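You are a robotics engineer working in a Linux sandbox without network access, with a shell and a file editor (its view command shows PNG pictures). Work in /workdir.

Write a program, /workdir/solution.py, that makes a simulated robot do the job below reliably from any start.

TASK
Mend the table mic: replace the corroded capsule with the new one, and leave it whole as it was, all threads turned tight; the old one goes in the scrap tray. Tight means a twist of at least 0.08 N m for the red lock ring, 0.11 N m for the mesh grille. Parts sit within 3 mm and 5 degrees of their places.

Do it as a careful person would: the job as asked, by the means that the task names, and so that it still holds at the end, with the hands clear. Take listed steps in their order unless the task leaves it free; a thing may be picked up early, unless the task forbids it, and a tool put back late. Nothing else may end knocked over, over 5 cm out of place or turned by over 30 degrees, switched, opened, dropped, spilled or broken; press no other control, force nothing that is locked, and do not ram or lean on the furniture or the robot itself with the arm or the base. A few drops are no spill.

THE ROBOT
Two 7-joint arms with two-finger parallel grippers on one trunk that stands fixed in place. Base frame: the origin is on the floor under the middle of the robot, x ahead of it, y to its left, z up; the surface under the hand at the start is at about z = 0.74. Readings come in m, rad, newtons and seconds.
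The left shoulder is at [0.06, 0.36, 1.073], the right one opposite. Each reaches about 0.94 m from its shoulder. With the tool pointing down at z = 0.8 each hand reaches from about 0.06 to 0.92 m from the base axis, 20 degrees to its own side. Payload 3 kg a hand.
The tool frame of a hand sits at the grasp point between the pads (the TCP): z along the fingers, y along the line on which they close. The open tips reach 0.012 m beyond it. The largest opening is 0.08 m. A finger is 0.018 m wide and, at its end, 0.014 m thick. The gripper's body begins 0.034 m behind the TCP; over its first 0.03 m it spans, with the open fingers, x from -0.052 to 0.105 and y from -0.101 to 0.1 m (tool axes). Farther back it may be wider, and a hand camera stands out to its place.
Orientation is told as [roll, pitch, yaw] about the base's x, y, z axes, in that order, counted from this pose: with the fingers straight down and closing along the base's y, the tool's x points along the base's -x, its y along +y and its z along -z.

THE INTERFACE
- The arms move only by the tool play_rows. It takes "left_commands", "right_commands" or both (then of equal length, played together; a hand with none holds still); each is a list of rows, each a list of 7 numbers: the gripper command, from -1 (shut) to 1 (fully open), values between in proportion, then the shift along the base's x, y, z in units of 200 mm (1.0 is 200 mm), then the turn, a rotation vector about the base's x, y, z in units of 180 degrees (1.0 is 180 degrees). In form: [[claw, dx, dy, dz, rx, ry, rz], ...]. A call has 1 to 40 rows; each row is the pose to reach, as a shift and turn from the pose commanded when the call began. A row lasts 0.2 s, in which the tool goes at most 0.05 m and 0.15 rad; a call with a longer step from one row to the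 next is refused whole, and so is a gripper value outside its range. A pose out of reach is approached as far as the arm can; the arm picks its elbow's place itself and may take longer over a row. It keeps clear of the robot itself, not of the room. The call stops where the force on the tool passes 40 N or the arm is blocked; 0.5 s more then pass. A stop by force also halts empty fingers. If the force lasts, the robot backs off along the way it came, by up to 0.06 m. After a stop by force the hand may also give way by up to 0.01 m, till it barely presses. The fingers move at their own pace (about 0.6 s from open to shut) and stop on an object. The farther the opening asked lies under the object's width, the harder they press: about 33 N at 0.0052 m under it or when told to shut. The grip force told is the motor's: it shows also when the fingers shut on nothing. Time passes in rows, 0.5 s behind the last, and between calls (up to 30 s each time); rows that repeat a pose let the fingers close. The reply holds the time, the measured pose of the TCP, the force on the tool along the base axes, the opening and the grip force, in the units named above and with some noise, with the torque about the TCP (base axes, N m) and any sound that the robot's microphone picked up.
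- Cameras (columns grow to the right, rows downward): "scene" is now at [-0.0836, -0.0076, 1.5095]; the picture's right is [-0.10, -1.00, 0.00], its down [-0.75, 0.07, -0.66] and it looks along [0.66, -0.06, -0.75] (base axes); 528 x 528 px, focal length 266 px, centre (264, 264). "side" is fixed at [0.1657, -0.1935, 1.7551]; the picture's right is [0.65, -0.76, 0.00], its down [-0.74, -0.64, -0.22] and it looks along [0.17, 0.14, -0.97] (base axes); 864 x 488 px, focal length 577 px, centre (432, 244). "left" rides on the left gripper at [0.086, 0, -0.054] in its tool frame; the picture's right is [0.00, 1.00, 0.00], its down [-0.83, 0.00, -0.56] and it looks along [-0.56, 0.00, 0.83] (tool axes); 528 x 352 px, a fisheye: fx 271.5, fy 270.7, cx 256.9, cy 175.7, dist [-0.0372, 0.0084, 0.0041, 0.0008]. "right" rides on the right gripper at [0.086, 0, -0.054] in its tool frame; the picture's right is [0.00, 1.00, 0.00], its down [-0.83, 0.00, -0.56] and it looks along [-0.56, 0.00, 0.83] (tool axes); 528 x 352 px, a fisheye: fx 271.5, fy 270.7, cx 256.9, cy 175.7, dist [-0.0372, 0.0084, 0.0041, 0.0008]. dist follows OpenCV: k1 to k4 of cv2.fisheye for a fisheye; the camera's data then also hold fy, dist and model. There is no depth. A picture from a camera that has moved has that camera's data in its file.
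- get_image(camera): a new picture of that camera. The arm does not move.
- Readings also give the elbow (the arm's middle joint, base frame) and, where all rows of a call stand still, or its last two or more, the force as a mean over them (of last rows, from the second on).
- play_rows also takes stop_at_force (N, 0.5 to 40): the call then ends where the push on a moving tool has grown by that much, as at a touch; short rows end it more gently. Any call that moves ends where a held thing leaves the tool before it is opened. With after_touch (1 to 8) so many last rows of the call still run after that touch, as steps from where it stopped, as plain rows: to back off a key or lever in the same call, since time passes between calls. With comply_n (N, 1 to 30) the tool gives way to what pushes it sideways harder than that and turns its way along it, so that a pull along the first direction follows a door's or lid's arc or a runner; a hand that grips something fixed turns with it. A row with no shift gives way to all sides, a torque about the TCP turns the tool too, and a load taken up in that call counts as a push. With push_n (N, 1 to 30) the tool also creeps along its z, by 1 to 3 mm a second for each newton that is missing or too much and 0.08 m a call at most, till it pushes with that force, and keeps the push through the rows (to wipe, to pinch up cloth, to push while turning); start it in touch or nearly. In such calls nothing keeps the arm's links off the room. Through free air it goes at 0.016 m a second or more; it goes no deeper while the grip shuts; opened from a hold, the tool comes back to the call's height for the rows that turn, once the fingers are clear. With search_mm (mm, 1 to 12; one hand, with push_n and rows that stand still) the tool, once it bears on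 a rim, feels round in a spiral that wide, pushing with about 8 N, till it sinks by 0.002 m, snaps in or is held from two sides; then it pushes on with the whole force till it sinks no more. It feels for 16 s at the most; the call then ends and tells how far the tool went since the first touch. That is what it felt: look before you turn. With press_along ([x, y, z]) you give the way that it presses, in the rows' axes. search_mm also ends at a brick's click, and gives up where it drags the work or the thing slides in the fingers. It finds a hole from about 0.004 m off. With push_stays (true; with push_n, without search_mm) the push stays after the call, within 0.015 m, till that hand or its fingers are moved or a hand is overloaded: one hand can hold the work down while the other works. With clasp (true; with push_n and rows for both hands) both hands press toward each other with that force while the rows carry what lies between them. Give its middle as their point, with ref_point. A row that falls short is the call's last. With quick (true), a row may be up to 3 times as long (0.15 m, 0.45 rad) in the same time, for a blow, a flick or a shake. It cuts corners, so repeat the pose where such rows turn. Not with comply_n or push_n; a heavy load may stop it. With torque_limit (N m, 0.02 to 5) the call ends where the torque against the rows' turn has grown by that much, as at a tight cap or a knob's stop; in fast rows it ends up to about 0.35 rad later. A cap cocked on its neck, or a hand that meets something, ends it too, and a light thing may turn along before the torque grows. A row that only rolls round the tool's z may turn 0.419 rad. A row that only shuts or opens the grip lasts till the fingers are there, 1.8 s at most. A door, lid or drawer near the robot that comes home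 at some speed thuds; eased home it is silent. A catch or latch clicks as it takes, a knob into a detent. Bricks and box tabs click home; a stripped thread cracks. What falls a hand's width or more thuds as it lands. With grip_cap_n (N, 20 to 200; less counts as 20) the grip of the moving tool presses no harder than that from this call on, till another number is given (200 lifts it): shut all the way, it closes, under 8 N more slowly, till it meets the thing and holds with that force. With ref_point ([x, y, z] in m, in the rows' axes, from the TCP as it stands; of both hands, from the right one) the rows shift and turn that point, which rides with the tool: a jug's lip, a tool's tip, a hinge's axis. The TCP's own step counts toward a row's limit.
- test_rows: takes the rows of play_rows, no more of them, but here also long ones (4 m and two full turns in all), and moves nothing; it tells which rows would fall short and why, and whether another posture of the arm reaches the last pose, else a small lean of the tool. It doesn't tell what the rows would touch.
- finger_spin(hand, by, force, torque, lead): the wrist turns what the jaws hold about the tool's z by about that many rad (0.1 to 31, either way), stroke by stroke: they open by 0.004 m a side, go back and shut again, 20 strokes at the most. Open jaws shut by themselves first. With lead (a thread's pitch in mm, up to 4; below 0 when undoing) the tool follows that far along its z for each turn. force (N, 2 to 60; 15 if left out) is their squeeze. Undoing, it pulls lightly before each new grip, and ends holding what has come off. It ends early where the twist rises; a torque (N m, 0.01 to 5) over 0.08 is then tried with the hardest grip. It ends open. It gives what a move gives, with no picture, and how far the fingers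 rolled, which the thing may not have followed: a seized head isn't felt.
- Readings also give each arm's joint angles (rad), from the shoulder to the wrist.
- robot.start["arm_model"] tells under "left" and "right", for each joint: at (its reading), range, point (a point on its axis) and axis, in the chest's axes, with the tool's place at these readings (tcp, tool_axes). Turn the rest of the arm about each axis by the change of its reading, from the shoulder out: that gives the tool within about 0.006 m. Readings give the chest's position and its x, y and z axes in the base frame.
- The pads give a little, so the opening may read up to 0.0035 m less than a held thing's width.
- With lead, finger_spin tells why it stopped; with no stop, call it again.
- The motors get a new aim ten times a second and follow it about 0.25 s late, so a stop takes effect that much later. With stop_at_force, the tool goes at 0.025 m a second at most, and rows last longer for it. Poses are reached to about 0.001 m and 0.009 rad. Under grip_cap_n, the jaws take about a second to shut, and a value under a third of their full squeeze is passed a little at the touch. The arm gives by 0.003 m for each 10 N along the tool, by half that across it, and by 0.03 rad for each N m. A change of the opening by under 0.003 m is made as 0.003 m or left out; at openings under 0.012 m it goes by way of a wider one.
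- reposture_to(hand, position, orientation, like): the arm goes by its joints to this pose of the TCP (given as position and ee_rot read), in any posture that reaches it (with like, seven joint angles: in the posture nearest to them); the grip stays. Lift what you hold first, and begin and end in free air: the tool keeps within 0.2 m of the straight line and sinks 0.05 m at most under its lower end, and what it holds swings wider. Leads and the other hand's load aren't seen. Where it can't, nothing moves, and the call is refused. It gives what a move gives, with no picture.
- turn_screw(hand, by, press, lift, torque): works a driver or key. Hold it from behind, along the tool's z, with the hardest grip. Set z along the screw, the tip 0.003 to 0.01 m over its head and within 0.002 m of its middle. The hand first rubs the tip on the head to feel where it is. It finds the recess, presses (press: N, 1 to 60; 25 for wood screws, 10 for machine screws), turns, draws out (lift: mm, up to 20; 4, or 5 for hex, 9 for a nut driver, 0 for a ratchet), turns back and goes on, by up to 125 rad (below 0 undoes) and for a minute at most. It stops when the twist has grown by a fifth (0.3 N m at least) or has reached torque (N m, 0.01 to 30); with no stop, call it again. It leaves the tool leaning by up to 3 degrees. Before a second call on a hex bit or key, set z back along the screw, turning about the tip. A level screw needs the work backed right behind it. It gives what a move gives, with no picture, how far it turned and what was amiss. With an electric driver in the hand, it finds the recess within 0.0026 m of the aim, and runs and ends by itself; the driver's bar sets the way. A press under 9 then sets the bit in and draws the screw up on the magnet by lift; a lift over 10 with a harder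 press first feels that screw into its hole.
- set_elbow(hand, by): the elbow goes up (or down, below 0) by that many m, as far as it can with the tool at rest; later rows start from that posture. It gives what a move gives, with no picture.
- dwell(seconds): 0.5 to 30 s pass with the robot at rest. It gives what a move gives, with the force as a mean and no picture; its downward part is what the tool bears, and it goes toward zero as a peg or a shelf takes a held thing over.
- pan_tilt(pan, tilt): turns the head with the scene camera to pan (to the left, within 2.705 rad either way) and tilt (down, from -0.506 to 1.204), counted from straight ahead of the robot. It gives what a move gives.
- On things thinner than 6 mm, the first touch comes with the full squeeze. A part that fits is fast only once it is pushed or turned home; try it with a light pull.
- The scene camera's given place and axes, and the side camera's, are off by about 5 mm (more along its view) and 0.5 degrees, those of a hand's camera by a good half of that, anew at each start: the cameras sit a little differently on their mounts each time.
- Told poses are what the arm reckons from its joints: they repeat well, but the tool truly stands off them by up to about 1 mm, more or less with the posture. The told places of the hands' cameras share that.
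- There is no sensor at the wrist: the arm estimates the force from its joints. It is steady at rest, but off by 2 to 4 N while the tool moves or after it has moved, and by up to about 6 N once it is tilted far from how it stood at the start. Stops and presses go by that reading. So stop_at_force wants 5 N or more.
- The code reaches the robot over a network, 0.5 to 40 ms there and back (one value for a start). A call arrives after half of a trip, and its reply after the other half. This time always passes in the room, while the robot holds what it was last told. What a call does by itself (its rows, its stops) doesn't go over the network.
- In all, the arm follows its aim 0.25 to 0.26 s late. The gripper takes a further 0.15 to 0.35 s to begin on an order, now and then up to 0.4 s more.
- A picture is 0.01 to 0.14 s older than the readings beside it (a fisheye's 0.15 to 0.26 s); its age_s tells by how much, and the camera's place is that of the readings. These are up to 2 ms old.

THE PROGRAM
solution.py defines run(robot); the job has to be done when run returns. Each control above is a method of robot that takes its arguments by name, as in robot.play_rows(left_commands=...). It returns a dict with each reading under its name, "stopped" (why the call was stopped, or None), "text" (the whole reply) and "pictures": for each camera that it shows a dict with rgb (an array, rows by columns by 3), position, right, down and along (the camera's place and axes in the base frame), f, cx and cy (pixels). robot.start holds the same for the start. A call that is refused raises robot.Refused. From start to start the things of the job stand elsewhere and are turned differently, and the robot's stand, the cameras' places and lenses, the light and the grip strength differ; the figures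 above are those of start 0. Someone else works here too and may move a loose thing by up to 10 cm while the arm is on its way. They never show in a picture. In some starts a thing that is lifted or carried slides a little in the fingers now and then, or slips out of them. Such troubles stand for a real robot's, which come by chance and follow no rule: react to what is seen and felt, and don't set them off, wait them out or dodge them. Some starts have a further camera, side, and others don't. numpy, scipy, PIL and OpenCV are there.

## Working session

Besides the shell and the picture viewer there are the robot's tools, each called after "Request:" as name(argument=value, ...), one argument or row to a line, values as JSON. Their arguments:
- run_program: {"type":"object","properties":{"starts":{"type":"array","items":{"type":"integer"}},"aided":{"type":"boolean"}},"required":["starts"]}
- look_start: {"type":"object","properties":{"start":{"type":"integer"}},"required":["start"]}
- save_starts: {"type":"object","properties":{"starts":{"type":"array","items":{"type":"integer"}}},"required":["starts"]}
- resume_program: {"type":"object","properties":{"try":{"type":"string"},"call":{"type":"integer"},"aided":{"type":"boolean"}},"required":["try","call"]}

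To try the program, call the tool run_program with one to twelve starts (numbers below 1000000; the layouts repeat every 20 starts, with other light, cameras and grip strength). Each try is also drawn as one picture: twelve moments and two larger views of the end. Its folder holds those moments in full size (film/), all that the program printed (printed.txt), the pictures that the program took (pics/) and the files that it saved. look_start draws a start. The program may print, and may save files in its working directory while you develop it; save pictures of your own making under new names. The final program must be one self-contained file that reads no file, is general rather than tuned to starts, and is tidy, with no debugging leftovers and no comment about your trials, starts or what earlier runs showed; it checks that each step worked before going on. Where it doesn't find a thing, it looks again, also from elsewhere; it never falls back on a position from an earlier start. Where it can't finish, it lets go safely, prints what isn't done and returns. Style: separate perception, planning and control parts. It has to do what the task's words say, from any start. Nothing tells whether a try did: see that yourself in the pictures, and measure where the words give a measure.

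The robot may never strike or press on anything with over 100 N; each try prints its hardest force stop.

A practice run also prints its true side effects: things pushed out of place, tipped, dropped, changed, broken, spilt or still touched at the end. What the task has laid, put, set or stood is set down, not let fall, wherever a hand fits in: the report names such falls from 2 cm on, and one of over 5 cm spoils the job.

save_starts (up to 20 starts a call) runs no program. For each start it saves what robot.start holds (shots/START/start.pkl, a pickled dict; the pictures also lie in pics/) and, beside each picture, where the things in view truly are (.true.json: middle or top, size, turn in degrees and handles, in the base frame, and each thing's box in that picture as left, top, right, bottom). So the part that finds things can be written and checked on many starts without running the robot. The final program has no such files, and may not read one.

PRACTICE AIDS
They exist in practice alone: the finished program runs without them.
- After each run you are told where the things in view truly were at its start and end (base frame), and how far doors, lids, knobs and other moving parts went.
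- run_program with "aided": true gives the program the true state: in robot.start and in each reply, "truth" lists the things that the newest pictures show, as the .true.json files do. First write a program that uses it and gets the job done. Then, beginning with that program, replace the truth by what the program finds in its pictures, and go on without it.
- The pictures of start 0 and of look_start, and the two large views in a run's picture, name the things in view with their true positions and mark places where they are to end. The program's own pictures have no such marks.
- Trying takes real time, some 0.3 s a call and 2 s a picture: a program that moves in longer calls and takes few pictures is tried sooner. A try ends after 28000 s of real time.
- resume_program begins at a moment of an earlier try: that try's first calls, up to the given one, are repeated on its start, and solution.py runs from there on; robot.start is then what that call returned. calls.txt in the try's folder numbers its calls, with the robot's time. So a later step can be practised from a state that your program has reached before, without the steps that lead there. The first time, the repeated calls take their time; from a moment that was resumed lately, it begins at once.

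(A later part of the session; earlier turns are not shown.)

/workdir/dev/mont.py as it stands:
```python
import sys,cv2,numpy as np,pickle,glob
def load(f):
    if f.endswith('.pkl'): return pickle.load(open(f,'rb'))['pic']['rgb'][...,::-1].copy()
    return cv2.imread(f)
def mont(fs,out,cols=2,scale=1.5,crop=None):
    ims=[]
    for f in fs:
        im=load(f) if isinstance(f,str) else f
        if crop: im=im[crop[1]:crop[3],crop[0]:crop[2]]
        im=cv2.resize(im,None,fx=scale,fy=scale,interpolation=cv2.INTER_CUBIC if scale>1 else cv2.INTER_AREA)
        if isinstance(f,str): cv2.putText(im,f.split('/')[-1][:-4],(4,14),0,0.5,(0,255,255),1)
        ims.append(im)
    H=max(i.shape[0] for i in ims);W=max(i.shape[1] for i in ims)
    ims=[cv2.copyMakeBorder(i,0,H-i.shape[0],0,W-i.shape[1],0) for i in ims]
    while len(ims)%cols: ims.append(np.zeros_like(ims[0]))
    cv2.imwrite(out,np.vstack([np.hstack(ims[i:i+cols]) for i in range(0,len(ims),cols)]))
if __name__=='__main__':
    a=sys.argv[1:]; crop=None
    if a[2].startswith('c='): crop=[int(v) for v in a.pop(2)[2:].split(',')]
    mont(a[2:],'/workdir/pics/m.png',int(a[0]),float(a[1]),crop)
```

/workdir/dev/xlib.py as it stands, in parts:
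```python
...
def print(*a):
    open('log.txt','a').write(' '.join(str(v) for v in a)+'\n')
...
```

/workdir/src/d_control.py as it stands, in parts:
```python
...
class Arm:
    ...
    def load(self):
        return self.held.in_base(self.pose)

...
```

```bash
cd /workdir; cat src/d_control.py src/z_dev.py dev/dl.py
```

```text
# ======================================================================================
# Control
# ======================================================================================

class Arm:
    """One arm: turns poses into rows and keeps track of what it was told and what it reads."""

    MAX_ROWS = 40
    WIDEST = 0.08

    def __init__(self, robot, side):
        self.robot, self.side = robot, side
        self.sign = 1 if side == "left" else -1
        self.reply = robot.start
        model = robot.start["arm_model"][side]
        chest = np.array(robot.start["chest axes"]).T
        self.shoulder = robot.start["chest position"] + chest @ model["point"][0]
        self.roll_range = np.sort(self.sign * np.array(model["range"][6]))
        self.home = Pose(self.shoulder + [0.36, self.sign * 0.15, 0.02], 0.0)
        self.camera_error = np.zeros(6)
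        self.opening = self.WIDEST
        self.held, self.held_width = None, 0.0
        position = np.array(self.read("position"))
        self.aim = Pose(position, heading_of(position - self.shoulder) + self.sign * self.read("joint angles")[6])
        self.aim = self.pose

    def read(self, name):
        return self.reply[f"{self.side}_{name}"]

    @property
    def pose(self):
        axes = Rotation.from_euler("xyz", self.read("ee_rot")).as_matrix() @ FINGERS_DOWN
        return Pose.of(self.read("position"), axes, self.aim.yaw)

    @property
    def hand(self):
        return Hand(self.pose, self.read("width"))

    @property
    def load(self):
        return self.held.in_base(self.pose)

    def yaw_range(self, position, margin):
        """The yaws that the wrist allows at a position."""
        return heading_of(position - self.shoulder) + self.roll_range + [margin, -margin]

    def heard(self, sound):
        return any(line.startswith("heard") and sound in line for line in self.reply["text"].splitlines())

    def _rows(self, path):
        rows, last = [], np.zeros(3)
        for pose, opening in path:
            turn = Rotation.from_matrix(pose.axes @ self.aim.axes.T).as_rotvec()
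            last = min((turn + k * TURN * unit(turn) for k in (0, -1, 1)), key=lambda t: np.linalg.norm(t - last))
            row = 2 * opening / self.WIDEST - 1, *(pose.position - self.aim.position) / 0.2, *last / np.pi
            rows.append([float(value) for value in row])
        return {f"{self.side}_commands": rows}

    def _steady(self, poses):
        return [(pose, self.opening) for pose in poses]

    def _play(self, path, **options):
        """Plays rows of (pose, opening); returns why they were stopped, or None."""
        for first in range(0, len(path), self.MAX_ROWS):
            piece = path[first:first + self.MAX_ROWS]
            self.reply = self.robot.play_rows(**self._rows(piece), **options)
            stopped, short = self.reply["stopped"], "out of reach" in self.reply["text"]
            self.aim, self.opening = piece[-1]
            if stopped or short or "push_n" in options:
                axes = self.pose.axes
                self.aim = min((pose for pose, _ in piece), key=lambda pose: np.linalg.norm(pose.axes - axes))
                self.aim = self.pose
            if self.held and self.read("width") < min(self.held_width, PARTS[self.held.name].width) - 7 * MM:
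                name, self.held = self.held.name, None
                raise Slipped(name)
            if short:
                raise Setback(f"the {self.side} hand fell short of a pose")
            if stopped:
                return stopped
        return None

    def reaches(self, poses):
        path = self._steady(between([self.aim, *poses], 0.25, 0.6))
        try:
            return len(path) <= self.MAX_ROWS and "short" not in self.robot.test_rows(**self._rows(path))["text"]
        except self.robot.Refused:
            return False

    def go(self, *poses, step=0.04, rest=0, learn=0.3):
        """Moves through free air and rests for some rows; learns a share of how far it ends off its aim."""
        path = []
        for start, end in zip([self.aim, *poses], poses):
            path += path[-1:] + between([start, end], step, 0.14)
        stopped = self._play(self._steady(path + path[-1:] * rest))
        if stopped:
            raise Setback(f"the {self.side} hand was {stopped}")
        self.aim = self.aim.toward(self.pose, learn)

    def settle(self, goal):
        """Comes to rest at a nearby pose as exactly as the readings allow."""
        for _ in range(4):
            self.go(goal, step=0.008, rest=2, learn=0.7)
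            pose = self.pose
            if apart(pose.position, goal.position) < 0.2 * MM and np.abs(pose.angles - goal.angles).max() < 0.3 * DEG:
                return

    def feel(self, goal, force=7.0, step=5 * MM):
        """Moves until it meets something; returns whether it did."""
        return bool(self._play(self._steady(between([self.aim, goal], step, 0.05)), stop_at_force=force))

    def press(self, force, rows):
        self._play(self._steady([self.aim] * rows), push_n=force)

    def set_opening(self, opening):
        """Opens or shuts the fingers, and lets go of what they held; returns the width reached."""
        self.held = None
        self._play([(self.aim, min(opening, self.WIDEST))])
        return self.read("width")

    def regrip(self, pose, opening):
        """Opens, rolls to a pose on the same upright axis and shuts there; returns the width reached."""
        start = pose.yawed(self.aim.yaw)
        path = [self.aim, *between([self.aim, start], 5 * MM, 0.05), *between([start, pose], 1, 0.41), pose]
        if self._play([(p, opening) for p in path] + [(pose, 0.0)]):
            raise Setback(f"the {self.side} hand met something while it rolled back")
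        return self.read("width")

    def twist(self, pose, rate, **options):
        """Rolls to a pose on the same upright axis by rate a row; returns whether it was stopped."""
        start = pose.yawed(self.aim.yaw)
        path = between([self.aim, start], 5 * MM, 0.05) + between([start, pose], 1, rate)
        return bool(self._play(self._steady(path), **options))

    def torque(self):
        """The twist on the resting hand about the upright, as a mean of some readings."""
        readings = []
        for _ in range(3):
            self._play(self._steady([self.aim]))
            readings.append(self.read("wrist_torque")[2])
        return np.mean(readings)

    def picture(self):
        return self.robot.get_image(camera=self.side)["pictures"][self.side]




# ---- dev wrapper
import pickle, time, builtins
np.set_printoptions(suppress=True, precision=4, linewidth=200)
def log(*a):
    with open('log.txt', 'a') as f: f.write(' '.join(str(v) for v in a) + '\n')
class Spy:
    def __init__(s, r):
        s._r = r; s.start = r.start; s.Refused = r.Refused; s.n = 0; s.k = 0; s.last = r.start; s.truth = r.start.get('truth'); s.t0 = time.process_time(); s.tag = ''
    def __getattr__(s, name):
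        f = getattr(s._r, name)
        def call(**kw):
            cpu = time.process_time() - s.t0
            r = f(**kw); s.n += 1
            if r.get('truth'): s.truth = r['truth']
            opts = {k: v for k, v in kw.items() if not k.endswith('_commands')}
            if 'left_position' in r:
                s.last = r
                h = 'left' if 'left_commands' in kw else 'right' if 'right_commands' in kw else kw.get('hand', 'left')
                extra = [l[:230] for l in r['text'].split('\n') if not l.startswith(('t:', 'left_', 'right_', 'chest', 'head ')) and 'allow a turn' not in l and 'so far' not in l]
                log(f"#{s.n}", r['t'], h[0], len(kw.get(h + '_commands', [])), r[h + '_position'], np.round(np.degrees(r[h + '_ee_rot'][::-1]), 1).tolist(), 'F', r.get(h + '_mean force', r[h + '_contact_force']), 'Tz', r[h + '_wrist_torque'][2], 'w', r[h + '_width'], 'q7', r[h + '_joint angles'][6], opts or '', extra or '', f'cpu {cpu:.1f}' if cpu > 0.5 else '')
            elif name == 'get_image':
                s.k += 1; cam = kw['camera']
                pickle.dump(dict(pic=r['pictures'][cam], truth=r.get('truth'), reply={k: v for k, v in s.last.items() if k != 'pictures'}), open(f'x{s.k:03d}_{cam}.pkl', 'wb'))
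                log(f'#{s.n} pic x{s.k:03d}', cam, f'cpu {cpu:.1f}' if cpu > 0.5 else '')
            else:
                log(f'#{s.n}', name, r['text'][:170], f'cpu {cpu:.1f}' if cpu > 0.5 else '')
            s.t0 = time.process_time()
            return r
        return call
    def thing(s, name):
        for t in s.truth or []:
            if name in t['name'] and 'centre' in t: return t
import sys,glob,pickle,os,json
src=''.join(open('/workdir/src/'+f).read() for f in sorted(os.listdir('/workdir/src')) if f[1]=='_' and f[0]<'y' and f.endswith('.py'))
exec(compile(src,'sol','exec'))
from mont import mont
NOTES=[]
def NOTE(*a): NOTES.append(a)
np.set_printoptions(suppress=True,precision=2,linewidth=200)
def hand_of(rep,side):
    ax=Rotation.from_euler('xyz',rep[side+'_ee_rot']).as_matrix()@FINGERS_DOWN
    return Hand(Pose.of(rep[side+'_position'],ax,0),rep[side+'_width'])
def V(f,e=np.zeros(6)):
    f=sorted(glob.glob('/workdir/runs/'+f+'*.pkl'))[0]; d=pickle.load(open(f,'rb'))
    v=View(d['pic'],[hand_of(d['reply'],s) for s in ('left','right')] if 'scene' not in f else [],e); v.truth=d['truth']; v.file=f; v.reply=d['reply']; return v
def T(v,name):
    for t in v.truth or []:
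        if name in t['name'] and 'centre' in t: return np.array(t['centre'])
def overlay(v,bodies,size=400,focus=None,pad=8):
    P=[v.outline(b,bodies) for b in bodies]; uv=v.project(np.vstack([p[0] for p in P])); n=np.vstack([p[1] for p in P])
    f=uv if focus is None else v.project(focus.outline(v.eye,0.002)[0])
    if not len(uv): return np.zeros((size,size,3),np.uint8)
    off,w=v.photo.nearest_edges(uv,n,1.5); c=(f.max(0)+f.min(0))/2; R=(f.max(0)-f.min(0)).max()/2+pad; k=size/2/R
    M=np.array([[k,0,size/2-k*c[0]],[0,k,size/2-k*c[1]]]); im=v.picture['rgb'][...,::-1]/255.; im=im/np.percentile(im,99)
    im=cv2.warpAffine((255*np.clip(im,0,1)**0.7).astype(np.uint8),M,(size,size),flags=cv2.INTER_CUBIC)
    for p,o,ww in zip(uv,off,w): cv2.circle(im,tuple(np.round((p-c)*k+size/2).astype(int)),1,(0,255,0) if ww>0.2 and abs(o)<0.8 else (0,0,255),-1)
    return im
def show(ims,cols=4): mont(ims,'/workdir/pics/m.png',cols,1)
def reshape(name,sec):
    sh=SHAPES[name]; SHAPES[name]=Shape(*[(r,z,c,k) for (r,z),c,k in zip(sec,sh.creases,sh.colours)])
def profile_fit(name,scenes,groups,reach=2,sig=0.6):
    """groups: list of (coord, [corner indices]) that move together; scenes: (view,bodies)"""
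    sh=SHAPES[name]; J=[];r=[];W=[]
    for v,bodies in scenes:
        bodies=[Body(b.name,b.base,b.axis) for b in bodies]
        for b in bodies:
            if b.name!=name: continue
            P,n=v.outline(b,bodies)
            if not len(P): continue
            uv=v.project(P); off,w=v.photo.nearest_edges(uv,n,reach); rz=np.stack(b.polar(P),1)
            A=sh.section[:-1]; D=np.diff(sh.section,axis=0); t=np.clip(((rz[:,None]-A)*D).sum(2)/((D*D).sum(1)+1e-15),0,1)
            i=np.linalg.norm(A+t[...,None]*D-rz[:,None],axis=2).argmin(1); t=t[np.arange(len(i)),i]
            out=unit(P-b.base-rz[:,1:]*b.axis); g=[((v.project(P+d*1e-5)-uv)*n).sum(1)/1e-2 for d in (out,b.axis)]
            J.append(np.stack([g[c]*(np.isin(i,ix)*(1-t)+np.isin(i+1,ix)*t) for c,ix in groups],1)); r.append(-off); W.append(w)
    J=np.vstack(J);r=np.concatenate(r);W=np.concatenate(W);d=np.zeros(len(groups))
    for it in range(8):
        w=W/(1+((r+J@d)/0.6)**2)**2; H=J.T@(J*w[:,None]); d=-np.linalg.solve(H/10+np.eye(len(d))/sig**2,J.T@(w*r)/10)
    sec=sh.section/MM
    for (c,ix),dd in zip(groups,d): sec[ix,c]+=dd
    reshape(name,sec); return sec
```

```bash
cd /workdir; ls runs runs/014_start101 | head -80; cat src/collect1.py; head -c 2500 runs/014_start101/log.txt; python3 -c "
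import pickle
d=pickle.load(open('shots/0/start.pkl','rb'))
print(d.keys()); print(d['arm_model']['left']); print(d['pictures'].keys())
"; nproc
```

```text
runs:
002_start0
003_start2
004_start2
005_start2
006_start2
007_start2
008_start2
009_start2
010_start2
011_start2
012_start2
013_start2
014_start100
014_start101
014_start103
014_start106
014_start107
014_start114

runs/014_start101:
calls.txt
film
film.png
log.txt
pics
printed.txt
solution.py
x001_left.pkl
x002_left.pkl
x003_left.pkl
x004_left.pkl
x005_left.pkl
x006_left.pkl
x007_right.pkl
x008_right.pkl
x009_right.pkl
x010_right.pkl
x011_right.pkl
x012_right.pkl
x013_right.pkl
CAM=np.array([0.086,0,-0.054]); LOOK=unit(np.array([-0.56,0,0.83]))
def aimed(target,dist,yaw,pitch):
    return Pose(target-Pose(target,yaw,pitch).axes@(CAM+LOOK*dist),yaw,pitch)
def run(robot):
    robot=Spy(robot)
    m=np.array(robot.thing('grille')['centre']); m[2]=0.749
    b=m+[0.06,0.12,0]; c=np.array(robot.thing('new')['centre'])
    L,R=Arm(robot,'left'),Arm(robot,'right')
    home={a:Pose(a.shoulder+[0.36,a.sign*0.14,0.03],0) for a in (L,R)}
    R.go(home[R])
    for a in (L,R):
        a.go(aimed(b,0.40,0,30*DEG),rest=2); a.picture()
        az=heading_of(m-a.shoulder); s=-a.sign
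        a.go(aimed(m+UP*0.1,0.21,az,25*DEG),rest=2); a.picture()
        for k in (-60,50,160):
            a.go(Pose(m+UP*0.205,az+s*k*DEG),rest=2); a.picture()
        a.go(aimed(m+UP*0.1,0.2,az+s*160*DEG,-25*DEG),rest=2); a.picture()
        if a is R:
            a.go(Pose(c+UP*0.19,0)); 
            if apart(c,m)>0.15: a.go(Pose(c+UP*0.13,0,15*DEG),rest=2)
            a.picture(); a.go(Pose(c+UP*0.2,0))
        a.go(home[a])
#1 1.9 r 7 [0.4201, -0.4996, 1.1025] [0.1, -0.1, 0.2] F [-2.8, 1.2, 1.0] Tz -0.15 w 0.08 q7 -0.265   
#2 3.9 l 7 [0.4997, 0.0748, 1.0586] [0.2, 30.0, 0.2] F [-0.82, -0.34, 0.88] Tz -0.04 w 0.08 q7 0.471   
#3 pic x001 left 
#4 6.2 l 9 [0.4345, -0.0613, 0.9707] [-48.5, 24.9, -0.1] F [0.43, 0.16, 0.53] Tz 0.12 w 0.08 q7 0.098   
#5 pic x002 left 
#6 8.9 l 11 [0.4203, -0.0453, 0.9541] [11.8, 0.3, -0.1] F [0.79, -1.21, 0.51] Tz -0.12 w 0.08 q7 1.084   
#7 pic x003 left 
#8 12.6 l 16 [0.4198, -0.0444, 0.9542] [-98.5, -0.1, 0.1] F [-0.68, -0.83, -0.57] Tz -0.02 w 0.08 q7 -0.813   
#9 pic x004 left 
#10 16.3 l 16 [0.4197, -0.0451, 0.954] [151.6, 0.0, 0.1] F [0.6, 0.35, 0.8] Tz -0.09 w 0.08 q7 -2.698   
#11 pic x005 left 
#12 18.0 l 6 [0.4825, -0.0786, 0.939] [151.7, -24.9, -0.2] F [1.16, 2.18, 2.11] Tz 0.08 w 0.08 q7 -2.721   
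#13 pic x006 left 
#14 23.9 l 27 [0.4193, 0.5001, 1.1036] [0.1, -0.3, -0.1] F [1.5, -1.6, 0.8] Tz -0.1 w 0.08 q7 -0.538   
#15 27.4 r 15 [0.4993, 0.0753, 1.0584] [-0.1, 30.1, -0.1] F [-0.09, 0.47, 1.56] Tz -0.06 w 0.08 q7 0.733   
#16 pic x007 right 
#17 29.6 r 8 [0.4366, -0.0302, 0.9709] [41.3, 25.2, 0.1] F [-0.07, -2.24, 2.55] Tz -0.04 w 0.08 q7 0.068   
#18 pic x008 right 
#19 32.3 r 11 [0.4203, -0.0453, 0.9542] [-18.9, -0.2, 0.0] F [-1.18, -0.33, 0.88] Tz 0.09 w 0.08 q7 1.037   
#20 pic x009 right 
#21 36.0 r 16 [0.4199, -0.0454, 0.954] [91.1, -0.2, 0.0] F [-2.51, 1.02, 1.36] Tz 0.14 w 0.08 q7 -0.888   
#22 pic x010 right 
#23 39.7 r 16 [0.4199, -0.0451, 0.9538] [-158.9, 0.3, 0.1] F [-0.86, 0.03, 0.9] Tz -0.09 w 0.08 q7 -2.798   
#24 pic x011 right 
#25 41.4 r 6 [0.4861, -0.0191, 0.9392] [-158.7, -25.2, -0.1] F [-1.55, -1.92, 3.21] Tz -0.06 w 0.08 q7 -2.855   
#26 pic x012 right 
#27 47.1 r 26 [0.6011, -0.2475, 0.9411] [-0.3, 0.1, 0.0] F [-2.6, 0.7, 2.5] Tz 0.11 w 0.08 q7 0.182   
#28 48.5 r 4 [0.6002, -0.2466, 0.8809] [0.3, 15.1, -0.1] F [-0.31, 1.21, 0.51] Tz 0.16 w 0.08 q7 0.101   
#29 pic x013 right 
#30 49.4 r 2 [0.6008, -0.2473, 0.9511] [-0.3, 0.0, -0.1] F [-0.5, 0.3, -0.9] Tz 0.15 w 0.08 q7 0.182   
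#31 52.2 r 8 [0.4211, -0.4989, 1.1028] [-0.1, 0.1, 0.0] F [-1.9, 0.9, 0.5] Tz 0.07 w 0.08 q7 -0.154   
dict_keys(['stopped', 'text', 't', 'left_position', 'left_ee_rot', 'left_contact_force', 'left_wrist_torque', 'left_width', 'left_gripper_force', 'left_joint angles', 'left_elbow', 'right_position', 'right_ee_rot', 'right_contact_force', 'right_wrist_torque', 'right_width', 'right_gripper_force', 'right_joint angles', 'right_elbow', 'chest position', 'chest axes', 'head pan, tilt', 'pictures', 'arm_model'])
{'at': [0.59271, -0.05149, 0.08098, 1.96262, 0.00436, 1.23238, 0.67195], 'range': [[-2.86234, 2.86234], [-1.72788, 1.72788], [-2.86234, 2.86234], [0.10472, 3.03687], [-2.86234, 2.86234], [-0.57596, 3.12414], [-3.64774, 2.07694]], 'point': [[0.06, 0.36, 0.0], [0.06, 0.36, 0.0], [0.0465, 0.3691, 0.3156], [0.1109, 0.3177, 0.3198], [0.4154, 0.0748, 0.2694], [0.4154, 0.0748, 0.2694], [0.4841, 0.0202, 0.1622]], 'axis': [[0.0, 0.0, -1.0], [0.5587, 0.8294, 0.0], [0.0427, -0.0288, -0.9987], [0.6239, 0.7815, 0.0042], [-0.7375, 0.587, 0.3338], [0.6228, 0.7824, 0.0001], [0.0014, -0.0013, 1.0]], 'slides': [False, False, False, False, False, False, False], 'tcp': [0.484, 0.0203, 0.0622], 'tool_axes': [[-1.0, 0.0004, 0.0014], [0.0004, 1.0, 0.0013], [-0.0014, 0.0013, -1.0]]}
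dict_keys(['scene', 'right', 'left', 'side'])
2
```

View /workdir/start0/pics/000_scene.png

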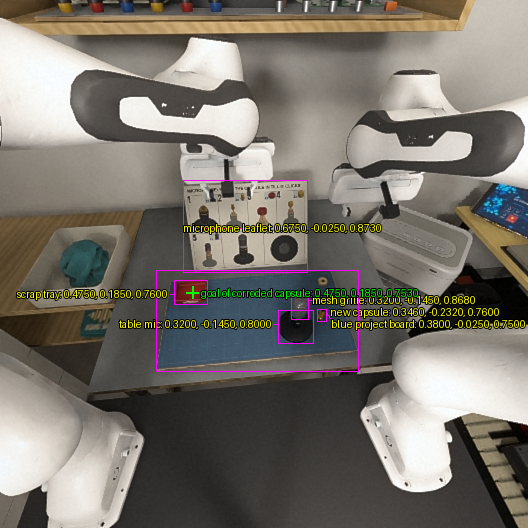

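```bash
cd /workdir; for r in 003 004 005 006 007 008 009 010 011 012 013; do echo == $r $(wc -l < runs/${r}_start2/log.txt 2>/dev/null); done; cut -c1-210 runs/013_start2/log.txt | head -120
```

```text
== 003
== 004
== 005
== 006 97
== 007 18
== 008 43
== 009 65
== 010 69
== 011 61
== 012 134
== 013 62
move 204.1 r [0.3198, -0.1458, 0.9503] [-0.1 -0.1 -0.1] F [0.1, 1.2, -2.1] T [-0.15, 0.06, -0.02] w 0.0163 36.3 
move 205.2 l [0.323, 0.1669, 0.9119] [-82.1 -41.3  -0.2] F [1.5, -0.6, -0.5] T [-0.04, -0.05, -0.19] w 0.08 0.0 ['left hand out of reach, approached as far as the arm can: row 2 (row 2: joint 4 at its end (1 is
move 208.3 r [0.4296, -0.1902, 0.95] [89.8  0.   0.1] F [-0.8, 1.3, -2.0] T [-0.17, 0.07, 0.05] w 0.0163 36.2 
move 209.6 r [0.4292, -0.1908, 0.8001] [90.2  0.2 -0.1] F [0.1, 1.4, -0.7] T [-0.11, 0.0, -0.04] w 0.0163 36.3 
move 213.1 r [0.4298, -0.19, 0.7761] [90.2  0.2 -0.1] F [-0.4, 1.6, -0.1] T [-0.19, 0.06, 0.18] w 0.0163 35.9 ['stopped in row 15 (right hand): the force on the tool changed by as much as was asked; the command
grip 214.8 r [0.4298, -0.19, 0.7761] [90.2  0.2 -0.1] F [-0.47, 1.52, 0.09] T [-0.2, 0.08, 0.2] w 0.0798 0.1 
move 216.1 r [0.4295, -0.1907, 0.93] [90.1  0.2 -0.2] F [-1.4, 1.2, -2.7] T [-0.22, 0.02, -0.08] w 0.0798 0.0 
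move 219.6 r [0.3197, -0.1446, 0.8799] [ 0.  -0.2 -0.2] F [0.31, 0.58, -1.61] T [0.02, 0.06, -0.01] w 0.0798 0.1 
move 223.1 r [0.32, -0.1451, 0.8801] [89.8 -0.2  0.1] F [-0.02, 1.6, -2.1] T [-0.16, 0.11, 0.11] w 0.0798 0.0 
move 226.6 r [0.3197, -0.1446, 0.8802] [179.9   0.    0. ] F [-0.1, 1.51, -1.18] T [-0.13, 0.15, 0.05] w 0.0798 0.1 
move 227.8 r [0.3196, -0.1453, 0.9796] [179.8   0.    0. ] F [0.3, 1.1, -0.6] T [-0.05, 0.05, -0.06] w 0.0798 0.0 
move 229.3 r [0.3203, -0.1454, 0.9807] [180.1 -30.2  -0.1] F [0.0, 1.9, -1.5] T [-0.19, 0.19, 0.16] w 0.0798 0.1 
move 230.8 r [0.3627, -0.1452, 0.9062] [180.1 -30.2   0. ] F [0.59, 2.49, -1.97] T [-0.2, 0.31, 0.22] w 0.0798 0.0 
move 231.7 r [0.3624, -0.1454, 0.9798] [180.  -30.1   0. ] F [0.8, 2.3, -1.8] T [-0.25, 0.38, 0.24] w 0.0798 0.1 
move 234.8 r [0.3629, -0.1453, 0.9799] [ 89.9 -30.3   0.1] F [-0.3, 2.5, -0.6] T [-0.11, -0.03, 0.18] w 0.0798 0.0 
move 236.5 r [0.32, -0.1879, 0.906] [ 89.9 -30.3   0.1] F [-0.58, 1.34, -1.93] T [0.0, 0.03, 0.12] w 0.0798 0.1 
move 237.5 r [0.3201, -0.1877, 0.9796] [ 89.8 -30.2   0.1] F [0.5, 0.6, -2.6] T [0.05, -0.01, 0.04] w 0.0798 0.2 
move 239.8 r [0.3195, -0.1876, 0.9802] [89.6 30.  -0.4] F [-1.3, 1.7, -1.1] T [-0.34, -0.04, -0.02] w 0.0798 0.1 
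move 241.3 r [0.3196, -0.1085, 0.9098] [89.6 29.8 -0.3] F [-0.5, 1.55, -2.02] T [-0.2, 0.07, -0.06] w 0.0798 0.1 
move 242.4 r [0.3197, -0.1086, 0.9798] [89.7 29.8 -0.3] F [-0.4, 1.3, -1.2] T [-0.21, 0.09, -0.01] w 0.0798 0.0 
move 245.4 r [0.3208, -0.1094, 0.9805] [135.1 -45.1   0.1] F [0.7, 2.7, -1.0] T [-0.22, 0.3, 0.22] w 0.0798 0.1 
move 247.1 r [0.3613, -0.1868, 0.8933] [134.9 -45.1   0.3] F [1.43, 2.09, -0.82] T [-0.11, 0.25, 0.26] w 0.0798 0.1 
move 248.2 r [0.3615, -0.1866, 0.9802] [134.8 -44.9   0.2] F [0.1, 1.8, -1.2] T [-0.17, 0.27, 0.14] w 0.0798 0.1 
move 248.9 r [0.3613, -0.1866, 0.9504] [134.9 -45.2   0.3] F [1.6, 2.8, -0.1] T [-0.2, 0.3, 0.3] w 0.0798 0.2 
move 253.6 r [0.4594, -0.0854, 0.9501] [-0.1  0.   0.2] F [0.5, 1.0, -2.0] T [-0.21, 0.1, -0.04] w 0.0798 0.1 
move 255.2 r [0.4594, -0.0852, 0.8446] [-0.1  0.   0.2] F [0.23, 1.83, -1.05] T [-0.29, 0.09, -0.05] w 0.0798 0.1 
move 256.6 r [0.4592, -0.0845, 0.9502] [-0.1 -0.1  0.2] F [-0.4, 2.1, -1.3] T [-0.16, 0.16, 0.01] w 0.0798 0.1 
move 261.3 r [0.4593, -0.0849, 0.9498] [150.   -0.2   0. ] F [-0.3, 0.6, -1.1] T [-0.04, 0.14, -0.07] w 0.0798 0.0 
move 262.8 r [0.459, -0.0848, 0.8447] [149.9  -0.1   0.1] F [0.51, 1.57, -1.62] T [-0.11, 0.05, 0.05] w 0.0798 0.0 
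move 263.9 r [0.46, -0.0863, 0.9491] [149.8  -0.2   0. ] F [0.6, 1.8, -2.9] T [-0.22, 0.23, -0.04] w 0.0798 0.0 
move 266.6 r [0.3799, -0.0426, 0.9499] [224.8   0.    0. ] F [-0.9, 0.1, -0.7] T [-0.03, 0.05, 0.02] w 0.0798 0.1 
move 268.1 r [0.3799, -0.0419, 0.8599] [225.   -0.2   0.1] F [0.12, 1.65, -1.79] T [-0.21, 0.0, 0.04] w 0.0798 0.2 
move 269.2 r [0.3804, -0.0426, 0.9495] [225.   -0.1   0. ] F [0.3, 1.9, -1.7] T [-0.27, 0.15, -0.08] w 0.0798 0.0 
move 271.1 r [0.3798, -0.042, 0.9494] [179.5  -0.2   0.1] F [-0.8, 0.8, 0.4] T [-0.13, -0.02, 0.01] w 0.0798 0.1 
move 272.7 r [0.3803, -0.0423, 0.8598] [179.8  -0.2   0.1] F [-1.05, 1.42, -0.55] T [-0.16, 0.11, 0.02] w 0.0798 0.0 
move 273.9 r [0.3805, -0.0426, 0.9502] [179.8  -0.2   0. ] F [-0.7, 1.0, -1.7] T [-0.08, 0.25, -0.07] w 0.0798 0.0 
move 275.8 r [0.2983, -0.0276, 0.9503] [224.9   0.2   0.1] F [-0.3, 1.3, -1.7] T [-0.04, 0.13, 0.09] w 0.0798 0.1 
move 277.7 r [0.2992, -0.0272, 0.8194] [224.7  -0.1   0.1] F [-0.25, 1.67, -2.18] T [-0.22, 0.04, 0.11] w 0.0798 0.1 
move 279.2 r [0.2988, -0.0274, 0.9501] [224.7   0.    0. ] F [-0.5, 0.6, -2.5] T [-0.05, 0.06, -0.07] w 0.0798 0.0 
move 280.5 r [0.2996, -0.0274, 0.9494] [199.7  -0.2   0.1] F [-1.4, 1.1, -1.1] T [-0.07, -0.1, -0.02] w 0.0798 0.1 
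move 282.5 r [0.2996, -0.0269, 0.82] [200.   -0.2   0.1] F [-1.11, 1.51, -2.07] T [-0.31, 0.0, 0.28] w 0.0798 0.0 
move 284.2 r [0.2996, -0.0272, 0.9496] [199.9   0.    0.2] F [-0.9, 2.7, -1.7] T [-0.26, 0.03, -0.12] w 0.0798 0.1 
move 290.1 r [0.4153, -0.2957, 0.95] [-0.1 -0.3  0.3] F [-1.9, 2.6, -0.9] T [-0.38, 0.02, 0.06] w 0.0798 0.0 
move 291.8 r [0.4154, -0.2953, 0.8] [-0.2 -0.2  0.1] F [0.24, 1.76, -2.3] T [-0.2, 0.08, 0.0] w 0.0798 0.0 
move 293.1 r [0.4142, -0.2953, 0.9495] [-0.2 -0.3  0.1] F [-0.6, 0.5, -1.9] T [-0.04, 0.08, -0.03] w 0.0798 0.0 
move 295.6 r [0.4153, -0.2953, 0.9501] [70.2 -0.2  0.2] F [0.6, 2.7, -1.2] T [-0.36, 0.2, 0.08] w 0.0798 0.1 
move 298.1 r [0.4155, -0.2956, 0.7998] [70.   0.  -0.1] F [-0.58, 0.9, -0.59] T [-0.2, 0.17, 0.11] w 0.0798 0.1 
move 300.4 r [0.4153, -0.2952, 0.9498] [69.8 -0.3  0. ] F [0.0, 2.0, -0.7] T [-0.28, 0.09, -0.09] w 0.0798 0.1 
move 303.0 r [0.4149, -0.2951, 0.9497] [139.9  -0.3   0.1] F [-0.4, 2.6, -1.5] T [-0.31, 0.09, -0.05] w 0.0798 0.0 
move 304.7 r [0.4148, -0.2953, 0.8001] [139.9  -0.1   0. ] F [0.41, 1.52, -1.39] T [-0.12, 0.16, 0.01] w 0.0798 0.1 
move 306.0 r [0.4143, -0.2954, 0.95] [139.9   0.    0. ] F [-0.6, 1.8, -1.1] T [-0.22, 0.06, -0.1] w 0.0798 0.1 
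move 309.6 r [0.4702, -0.2748, 0.9504] [29.7  0.1  0.1] F [-0.3, 0.3, -2.8] T [-0.16, 0.06, 0.07] w 0.0798 0.1 
move 311.3 r [0.4707, -0.2751, 0.8099] [30.   0.1  0.1] F [-1.02, 1.26, -1.34] T [-0.21, 0.03, 0.09] w 0.0798 0.0 
move 312.6 r [0.4703, -0.2759, 0.9492] [29.9 -0.1  0. ] F [-0.9, 1.6, -1.2] T [-0.21, 0.18, -0.08] w 0.0798 0.1 
move 314.8 r [0.4498, -0.1, 1.0998] [-0.2 -0.1 -0.1] F [-0.77, 1.74, 0.16] T [-0.25, -0.14, -0.02] w 0.0798 0.1 
move 316.7 r [0.4502, -0.1, 1.0495] [ 0.1 29.9 -0.1] F [0.69, 2.37, -1.0] T [-0.31, 0.37, 0.21] w 0.0798 0.0 
   truth yellow foam liner [0.38, -0.042, 0.764] [0.033, 0.033, 0.03] -88.0 0 [0.749, 0.779]
   truth new capsule [0.415, -0.295, 0.76] [0.023, 0.023, 0.036] 95.0 98 [0.744, 0.775]
   truth red lock ring [0.299, -0.027, 0.756] [0.032, 0.032, 0.014] 35.0 0 [0.749, 0.762]
   truth mesh grille [0.459, -0.085, 0.783] [0.044, 0.044, 0.068] 22.0 0 [0.749, 0.817]
   truth corroded capsule [0.429, -0.19, 0.767] [0.023, 0.023, 0.036] 2.0 0 [0.749, 0.784]
   truth table mic [0.32, -0.145, 0.8] [0.11, 0.11, 0.103] -89.0 0 [0.749, 0.852]bash: runs/003_start2/log.txt: No such file or directory
bash: runs/004_start2/log.txt: No such file or directory
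bash: runs/005_start2/log.txt: No such file or directory
```

```bash
cd /workdir; cut -c1-250 runs/009_start2/log.txt | head -70; echo; cut -c1-230 runs/010_start2/log.txt | head -70
```

```text
move 204.5 r [0.3195, -0.1455, 0.882] [-0.1 -0.1 -0.1] F [0.46, 0.73, -2.18] T [0.05, 0.17, 0.05] w 0.0163 36.6 
move 207.8 r [0.3195, -0.1456, 0.8723] [-0.1 -0.1 -0.1] F [-1.66, 0.2, -0.15] T [-0.08, -0.05, 0.13] w 0.0163 36.1 
move 210.5 r [0.3197, -0.1452, 0.8706] [-0.1 -0.2 -0.1] F [-5.21, 0.89, 14.35] T [-0.15, 0.07, 0.07] w 0.0163 35.7 
move 212.0 r [0.3198, -0.1452, 0.8705] [-0.1 -0.2 -0.1] F [-6.04, 0.0, 17.51] T [-0.18, 0.04, 0.07] w 0.0163 36.3 
move 213.5 r [0.3195, -0.1452, 0.8698] [-0.1 -0.2  0. ] F [-6.37, -1.33, 18.51] T [-0.09, 0.13, 0.0] w 0.0163 35.5 ['heard: snap']
move 215.0 r [0.3196, -0.1452, 0.8697] [-0.1 -0.2  0. ] F [-5.83, -2.07, 20.97] T [-0.1, 0.13, 0.0] w 0.0163 35.4 
move 216.5 r [0.3197, -0.1451, 0.8697] [-0.1 -0.3  0. ] F [-6.76, -3.16, 24.09] T [-0.07, 0.12, -0.01] w 0.0163 36.4 
move 218.0 r [0.3198, -0.145, 0.8696] [-0.1 -0.4  0. ] F [-7.75, -4.22, 27.26] T [-0.1, 0.12, 0.0] w 0.0163 35.8 
move 219.5 r [0.32, -0.145, 0.8695] [-0.1 -0.4  0. ] F [-8.71, -5.35, 30.44] T [-0.12, 0.07, -0.01] w 0.0163 36.0 
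   truth corroded capsule [0.32, -0.145, 0.86] [0.023, 0.023, 0.036] -89.0 0 [0.843, 0.878]
   truth table mic [0.32, -0.145, 0.8] [0.11, 0.11, 0.103] -89.0 0 [0.749, 0.852]
move 222.7 r [0.3199, -0.145, 0.8695] [-0.1 -0.4  0. ] F [2.12, 2.07, 1.39] T [-0.02, -0.01, 0.02] w 0.0163 36.2 
move 224.4 r [0.3199, -0.1451, 0.8695] [-0.1 -0.3  0. ] F [0.81, 4.19, -3.99] T [-0.03, -0.03, 0.0] w 0.0163 36.0 
move 225.9 r [0.3199, -0.1456, 0.8715] [-0.1 -0.1  0. ] F [1.47, 3.65, -1.84] T [-0.11, 0.24, -0.06] w 0.0163 35.6 ['heard: pop']
move 227.4 r [0.3198, -0.1456, 0.8724] [-0.1 -0.1 -0.1] F [0.59, 1.56, -2.33] T [-0.11, 0.16, -0.06] w 0.0163 35.9 
move 228.9 r [0.32, -0.1455, 0.8733] [-0.1 -0.1 -0.1] F [-0.92, 1.01, -2.79] T [-0.14, 0.11, -0.06] w 0.0163 35.1 
move 230.4 r [0.32, -0.1454, 0.8744] [-0.1 -0.1 -0.1] F [-1.38, 0.8, -2.16] T [-0.11, 0.02, -0.08] w 0.0163 35.4 
move 231.9 r [0.3199, -0.1456, 0.8753] [-0.1 -0.1 -0.1] F [-1.26, 0.61, -1.39] T [-0.13, 0.02, -0.09] w 0.0163 35.7 
move 233.4 r [0.32, -0.1457, 0.8761] [-0.1 -0.1 -0.1] F [-0.32, 1.8, -2.04] T [-0.26, 0.11, -0.08] w 0.0163 36.0 
move 235.1 r [0.3196, -0.1458, 0.8781] [-0.1 -0.1 -0.1] F [-0.69, 2.02, -2.13] T [-0.33, 0.03, -0.15] w 0.0163 36.0 
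   truth corroded capsule [0.32, -0.146, 0.869] [0.023, 0.023, 0.036] -89.0 0 [0.851, 0.887]
   truth table mic [0.32, -0.145, 0.8] [0.11, 0.11, 0.103] -89.0 0 [0.749, 0.852]
move 237.3 r [0.3196, -0.1455, 0.8722] [-0.1 -0.1 -0.1] F [0.2, 1.7, 0.0] T [-0.23, 0.08, 0.06] w 0.0163 36.1 
move FULL t: 241.0
left_position: [0.3199, 0.1502, 0.9006]
left_ee_rot: [0.0, -0.784, -1.569]
left_contact_force: [0.8, 0.1, 1.1]
left_mean force: [0.86, 0.03, 1.01]
left_wrist_torque: [-0.03, 0.11, 0.0]
left_width: 0.08
left_gripper_force: 0.1
left_joint angles: [1.538, -0.656, -1.115, 3.033, 1.056, 0.143, -2.189]
left_elbow: [0.1291, 0.5259, 1.3459]
right_position: [0.3198, -0.1453, 0.8695]
right_ee_rot: [0.0, -0.005, -0.002]
right_contact_force: [-6.2, -1.5, 24.3]
right_mean force: [-5.97, -1.84, 23.01]
right_wrist_torque: [-0.32, 0.21, 0.0]
right_width: 0.0163
right_gripper_force: 35.9
right_joint angles: [0.136, -0.213, 0.641, 2.918, 0.314, 0.408, 0.478]
right_elbow: [0.0509, -0.3119, 1.3959]
right joints allow a turn about the tool's z of: [2.094, -4.363]
chest position: [-0.0005, 0.0, 1.0729]
chest axes: [[1.0, 0.0, 0.0004], [0.0, 1.0, 0.0], [-0.0004, 0.0, 1.0]]
head pan, tilt: [-0.131, 0.934]
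heard: snap
stops so far: 5, the hardest at 60 N
grip 243.3 r [0.3198, -0.1451, 0.8705] [-0.1 -0.3  0. ] F [-1.15, 1.26, -1.25] T [-0.21, 0.05, 0.04] w 0.0503 0.0 ['heard: pop']
move 244.3 r [0.3195, -0.1456, 0.921] [-0.1  0.1  0.1] F [-0.2, 1.9, -2.4] T [-0.29, 0.2, 0.02] w 0.0503 0.2 
   truth red lock ring [0.299, -0.027, 0.756] [0.032, 0.032, 0.014] 35.0 0 [0.749, 0.762]
   truth corroded capsule [0.32, -0.145, 0.862] [0.023, 0.023, 0.036] -88.0 0 [0.844, 0.879]
   truth table mic [0.32, -0.145, 0.8] [0.11, 0.11, 0.103] -89.0 0 [0.749, 0.852]
move 246.9 l [0.3198, 0.25, 0.9496] [269.7 -45.2   0.2] F [1.7, -3.1, 1.1] T [0.09, 0.1, -0.27] w 0.08 0.0 
move 250.0 r [0.2987, -0.0279, 0.9212] [90.4  0.5  0.1] F [0.0, 2.7, -0.3] T [-0.37, -0.04, -0.05] w 0.0503 0.0 
move 251.7 r [0.2984, -0.0263, 0.7768] [90.   1.   0.4] F [-1.6, 3.0, 0.9] T [-0.62, 0.05, -0.22] w 0.0503 0.0 ['stopped in row 5 (right hand): the force on the tool passed its limit at 40 N (the readings are from after the']
grip 253.0 r [0.2983, -0.0259, 0.7771] [90.   0.8  0.3] F [-0.29, 1.5, -1.59] T [-0.22, 0.13, -0.02] w 0.0 28.3 
move 254.3 r [0.2976, -0.0256, 0.9203] [90.   0.7  0.3] F [0.1, 0.9, -3.6] T [-0.04, 0.13, -0.06] w 0.0 28.1 
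move 257.0 r [0.3191, -0.1451, 0.9199] [170.2  -0.3  -0.1] F [-1.4, 2.8, -1.6] T [-0.32, 0.11, 0.09] w 0.0 27.7 
move 257.9 r [0.3196, -0.1448, 0.8917] [170.   -0.3  -0.2] F [0.1, 1.6, 2.7] T [-0.31, 0.2, -0.01] w 0.0 28.2 
   truth red lock ring [0.299, -0.027, 0.756] [0.032, 0.032, 0.014] 35.0 0 [0.749, 0.762]
   truth corroded capsule [0.32, -0.145, 0.861] [0.023, 0.023, 0.036] -88.0 0 [0.844, 0.879]
move 259.0 r [0.3198, -0.1447, 0.8918] [170.   -0.3  -0.2] F [-1.7, 0.6, -0.5] T [-0.16, 0.05, -0.03] w 0.0 27.8 ['stopped in row 3 (right hand): the force on the tool changed by as much as was asked; the commanded pose now l']
   truth red lock ring [0.299, -0.027, 0.756] [0.032, 0.032, 0.014] 35.0 0 [0.749, 0.762]
   truth corroded capsule [0.32, -0.145, 0.862] [0.023, 0.023, 0.036] -88.0 0 [0.844, 0.879]

move 253.6 r [0.2989, -0.0265, 0.9298] [225.3  -0.2   0. ] F [0.5, 1.3, -2.4] T [-0.14, 0.05, 0.01] w 0.0532 0.1 
move 255.1 r [0.2988, -0.0269, 0.7629] [225.1  -0.2   0. ] F [-0.3, 0.3, -0.9] T [-0.15, 0.09, 0.02] w 0.0532 0.1 
grip 256.7 r [0.2989, -0.0269, 0.7631] [225.1  -0.2  -0.1] F [0.32, 0.24, -1.07] T [-0.14, 0.17, -0.04] w 0.031 36.0 
move 258.0 r [0.2989, -0.0276, 0.9196] [225.1  -0.2  -0.1] F [-1.1, 0.3, -2.0] T [-0.13, 0.07, -0.02] w 0.031 36.4 
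move 260.1 r [0.3195, -0.1455, 0.9192] [170.4  -0.4  -0.2] F [-0.5, 2.1, -0.6] T [-0.21, 0.12, -0.06] w 0.0312 36.0 
move 261.1 r [0.3199, -0.1458, 0.8947] [170.2  -0.2  -0.1] F [0.7, 0.3, -2.5] T [0.02, 0.23, 0.02] w 0.0312 35.9 
   truth red lock ring [0.32, -0.146, 0.887] [0.032, 0.032, 0.014] -32.0 1 [0.88, 0.894]
   truth corroded capsule [0.32, -0.145, 0.862] [0.023, 0.023, 0.036] -88.0 0 [0.844, 0.879]
move 268.6 r [0.3195, -0.1451, 0.8621] [170.1  -0.2   0. ] F [-0.9, 1.8, -0.6] T [-0.21, -0.01, 0.11] w 0.0312 35.8 ['stopped in row 35 (right hand): the force on the tool changed by as much as was asked; the commanded pose now ']
   truth red lock ring [0.319, -0.145, 0.855] [0.032, 0.032, 0.014] -31.0 0 [0.848, 0.862]
   truth corroded capsule [0.32, -0.145, 0.862] [0.023, 0.023, 0.036] -88.0 0 [0.844, 0.879]
grip 269.7 r [0.3195, -0.1451, 0.8621] [170.1  -0.2   0. ] F [-0.75, 1.72, -0.65] T [-0.14, -0.03, 0.12] w 0.0442 0.1 
move 270.6 r [0.3196, -0.1453, 0.8603] [170.1  -0.2   0. ] F [0.6, 1.7, 0.1] T [-0.18, 0.08, 0.19] w 0.0442 0.0 
   truth red lock ring [0.319, -0.145, 0.855] [0.032, 0.032, 0.014] -31.0 0 [0.848, 0.861]
   truth corroded capsule [0.32, -0.145, 0.862] [0.023, 0.023, 0.036] -88.0 0 [0.844, 0.879]
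grip 271.9 r [0.3196, -0.1452, 0.8603] [170.1  -0.2   0. ] F [0.71, 1.74, -0.03] T [-0.17, 0.1, 0.2] w 0.0315 35.8 
roll 278.8 r [0.3197, -0.1452, 0.8598] [ 0.1 -0.3  0. ] F [0.1, 3.3, -1.8] T [-0.4, 0.18, 0.08] w 0.0315 36.3 
   truth red lock ring [0.319, -0.145, 0.854] [0.032, 0.032, 0.014] 159.0 0 [0.848, 0.861]
   truth corroded capsule [0.32, -0.145, 0.862] [0.023, 0.023, 0.036] -89.0 0 [0.844, 0.879]
   truth table mic [0.319, -0.145, 0.8] [0.11, 0.11, 0.103] -89.0 0 [0.749, 0.852]
grip 279.9 r [0.3199, -0.1452, 0.8603] [ 0.1 -0.3  0. ] F [-0.11, 2.64, -1.8] T [-0.18, 0.01, -0.01] w 0.0445 0.1 
roll 282.1 r [0.3197, -0.1451, 0.8604] [170.3  -0.2  -0.3] F [-0.7, 1.0, -2.1] T [-0.26, 0.08, 0.2] w 0.0445 0.0 
grip 283.4 r [0.3198, -0.1453, 0.8604] [170.2  -0.2  -0.3] F [-1.36, 0.86, -1.05] T [-0.31, 0.0, 0.21] w 0.031 35.8 
roll 289.9 r [0.3195, -0.1452, 0.86] [ 0.  -0.3 -0.2] F [0.9, 1.6, -0.8] T [-0.19, 0.14, -0.01] w 0.031 36.1 
   truth red lock ring [0.32, -0.145, 0.854] [0.032, 0.032, 0.014] -12.0 0 [0.847, 0.861]
   truth corroded capsule [0.32, -0.145, 0.862] [0.023, 0.023, 0.036] -89.0 0 [0.844, 0.879]
   truth table mic [0.32, -0.145, 0.8] [0.11, 0.11, 0.103] -89.0 0 [0.749, 0.852]
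grip 291.2 r [0.3195, -0.1452, 0.86] [ 0.  -0.3 -0.2] F [1.14, 1.26, -0.82] T [-0.17, 0.15, -0.03] w 0.044 0.0 
roll 293.3 r [0.3196, -0.145, 0.8601] [170.5  -0.3  -0.1] F [0.7, 0.8, -0.7] T [-0.13, 0.21, -0.03] w 0.044 0.1 
grip 295.1 r [0.3196, -0.1452, 0.8602] [170.2  -0.3  -0.1] F [0.33, 0.44, -1.3] T [-0.2, 0.22, -0.06] w 0.0318 36.1 
roll 296.0 r [0.3196, -0.1452, 0.8602] [167.9  -0.3  -0.1] F [-0.6, 2.3, -0.4] T [-0.3, 0.12, 0.09] w 0.0318 35.8 ['stopped in row 2 (right hand): the torque grew by the amount asked; the commanded pose is now the measured one']
   truth red lock ring [0.32, -0.145, 0.854] [0.032, 0.032, 0.014] -14.0 0 [0.847, 0.861]
   truth corroded capsule [0.32, -0.145, 0.862] [0.023, 0.023, 0.036] -89.0 0 [0.844, 0.879]
   truth table mic [0.32, -0.145, 0.8] [0.11, 0.11, 0.103] -89.0 0 [0.749, 0.852]
limit 0.06
roll 299.3 r [0.3196, -0.1452, 0.8601] [152.5  -0.3  -0.1] F [0.1, 2.3, -1.4] T [-0.29, 0.09, 0.04] w 0.0318 36.0 
   truth red lock ring [0.32, -0.145, 0.854] [0.032, 0.032, 0.014] -29.0 0 [0.847, 0.86]
   truth corroded capsule [0.32, -0.145, 0.862] [0.023, 0.023, 0.036] -89.0 0 [0.844, 0.879]
   truth table mic [0.32, -0.145, 0.8] [0.11, 0.11, 0.103] -89.0 0 [0.749, 0.852]
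limit 0.09
roll 302.6 r [0.3196, -0.1452, 0.8601] [137.7  -0.3  -0.1] F [-1.2, 1.7, -2.1] T [-0.28, -0.12, -0.05] w 0.0318 35.4 
   truth red lock ring [0.32, -0.145, 0.854] [0.032, 0.032, 0.014] -44.0 0 [0.847, 0.86]
   truth corroded capsule [0.32, -0.145, 0.862] [0.023, 0.023, 0.036] -89.0 0 [0.844, 0.879]
   truth table mic [0.32, -0.145, 0.8] [0.11, 0.11, 0.103] -89.0 0 [0.749, 0.852]
limit 0.12
roll 306.7 r [0.3196, -0.1452, 0.86] [128.3  -0.3  -0.1] F [-0.8, 1.9, -1.4] T [-0.32, 0.01, 0.05] w 0.0318 36.3 ['stopped in row 10 (right hand): the torque grew by the amount asked; the commanded pose is now the measured on']
   truth red lock ring [0.32, -0.145, 0.854] [0.032, 0.032, 0.014] -54.0 0 [0.847, 0.86]
   truth corroded capsule [0.32, -0.145, 0.862] [0.023, 0.023, 0.036] -89.0 0 [0.844, 0.879]
   truth table mic [0.32, -0.145, 0.8] [0.11, 0.11, 0.103] -89.0 0 [0.749, 0.852]
limit 0.15
roll 310.0 r [0.3196, -0.1451, 0.86] [113.5  -0.3  -0.1] F [-0.4, 1.2, -0.2] T [-0.14, 0.08, 0.0] w 0.0318 36.3 
   truth red lock ring [0.32, -0.145, 0.854] [0.032, 0.032, 0.014] -69.0 0 [0.847, 0.86]
   truth corroded capsule [0.32, -0.145, 0.862] [0.023, 0.023, 0.036] -89.0 0 [0.844, 0.879]
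   truth table mic [0.32, -0.145, 0.8] [0.11, 0.11, 0.103] -89.0 0 [0.749, 0.852]
limit 0.2
roll 313.8 r [0.3197, -0.1451, 0.86] [98.6 -0.3 -0.1] F [-0.6, 2.0, -1.8] T [-0.19, 0.03, 0.0] w 0.0318 35.7 
   truth red lock ring [0.32, -0.145, 0.854] [0.032, 0.032, 0.014] -83.0 0 [0.847, 0.86]
   truth corroded capsule [0.32, -0.145, 0.862] [0.023, 0.023, 0.036] -89.0 0 [0.844, 0.879]
   truth table mic [0.32, -0.145, 0.8] [0.11, 0.11, 0.103] -89.0 0 [0.749, 0.852]
limit 0.25
roll 317.1 r [0.3197, -0.1451, 0.8599] [83.6 -0.3 -0.1] F [-0.7, 1.2, -1.4] T [-0.15, 0.06, 0.04] w 0.0318 36.3 
   truth red lock ring [0.32, -0.145, 0.854] [0.032, 0.032, 0.014] -98.0 0 [0.847, 0.86]
   truth corroded capsule [0.32, -0.145, 0.862] [0.023, 0.023, 0.036] -89.0 0 [0.844, 0.879]
   truth table mic [0.32, -0.145, 0.8] [0.11, 0.11, 0.103] -89.0 0 [0.749, 0.852]
limit 0.3
roll 320.4 r [0.3197, -0.1451, 0.8599] [68.2 -0.3 -0.1] F [1.6, 0.1, -1.4] T [-0.08, 0.3, -0.04] w 0.0318 35.8 
   truth red lock ring [0.32, -0.145, 0.854] [0.032, 0.032, 0.014] -114.0 0 [0.847, 0.86]
   truth corroded capsule [0.32, -0.145, 0.862] [0.023, 0.023, 0.036] -89.0 0 [0.844, 0.879]
   truth table mic [0.32, -0.145, 0.8] [0.11, 0.11, 0.103] -89.0 0 [0.749, 0.852]
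```

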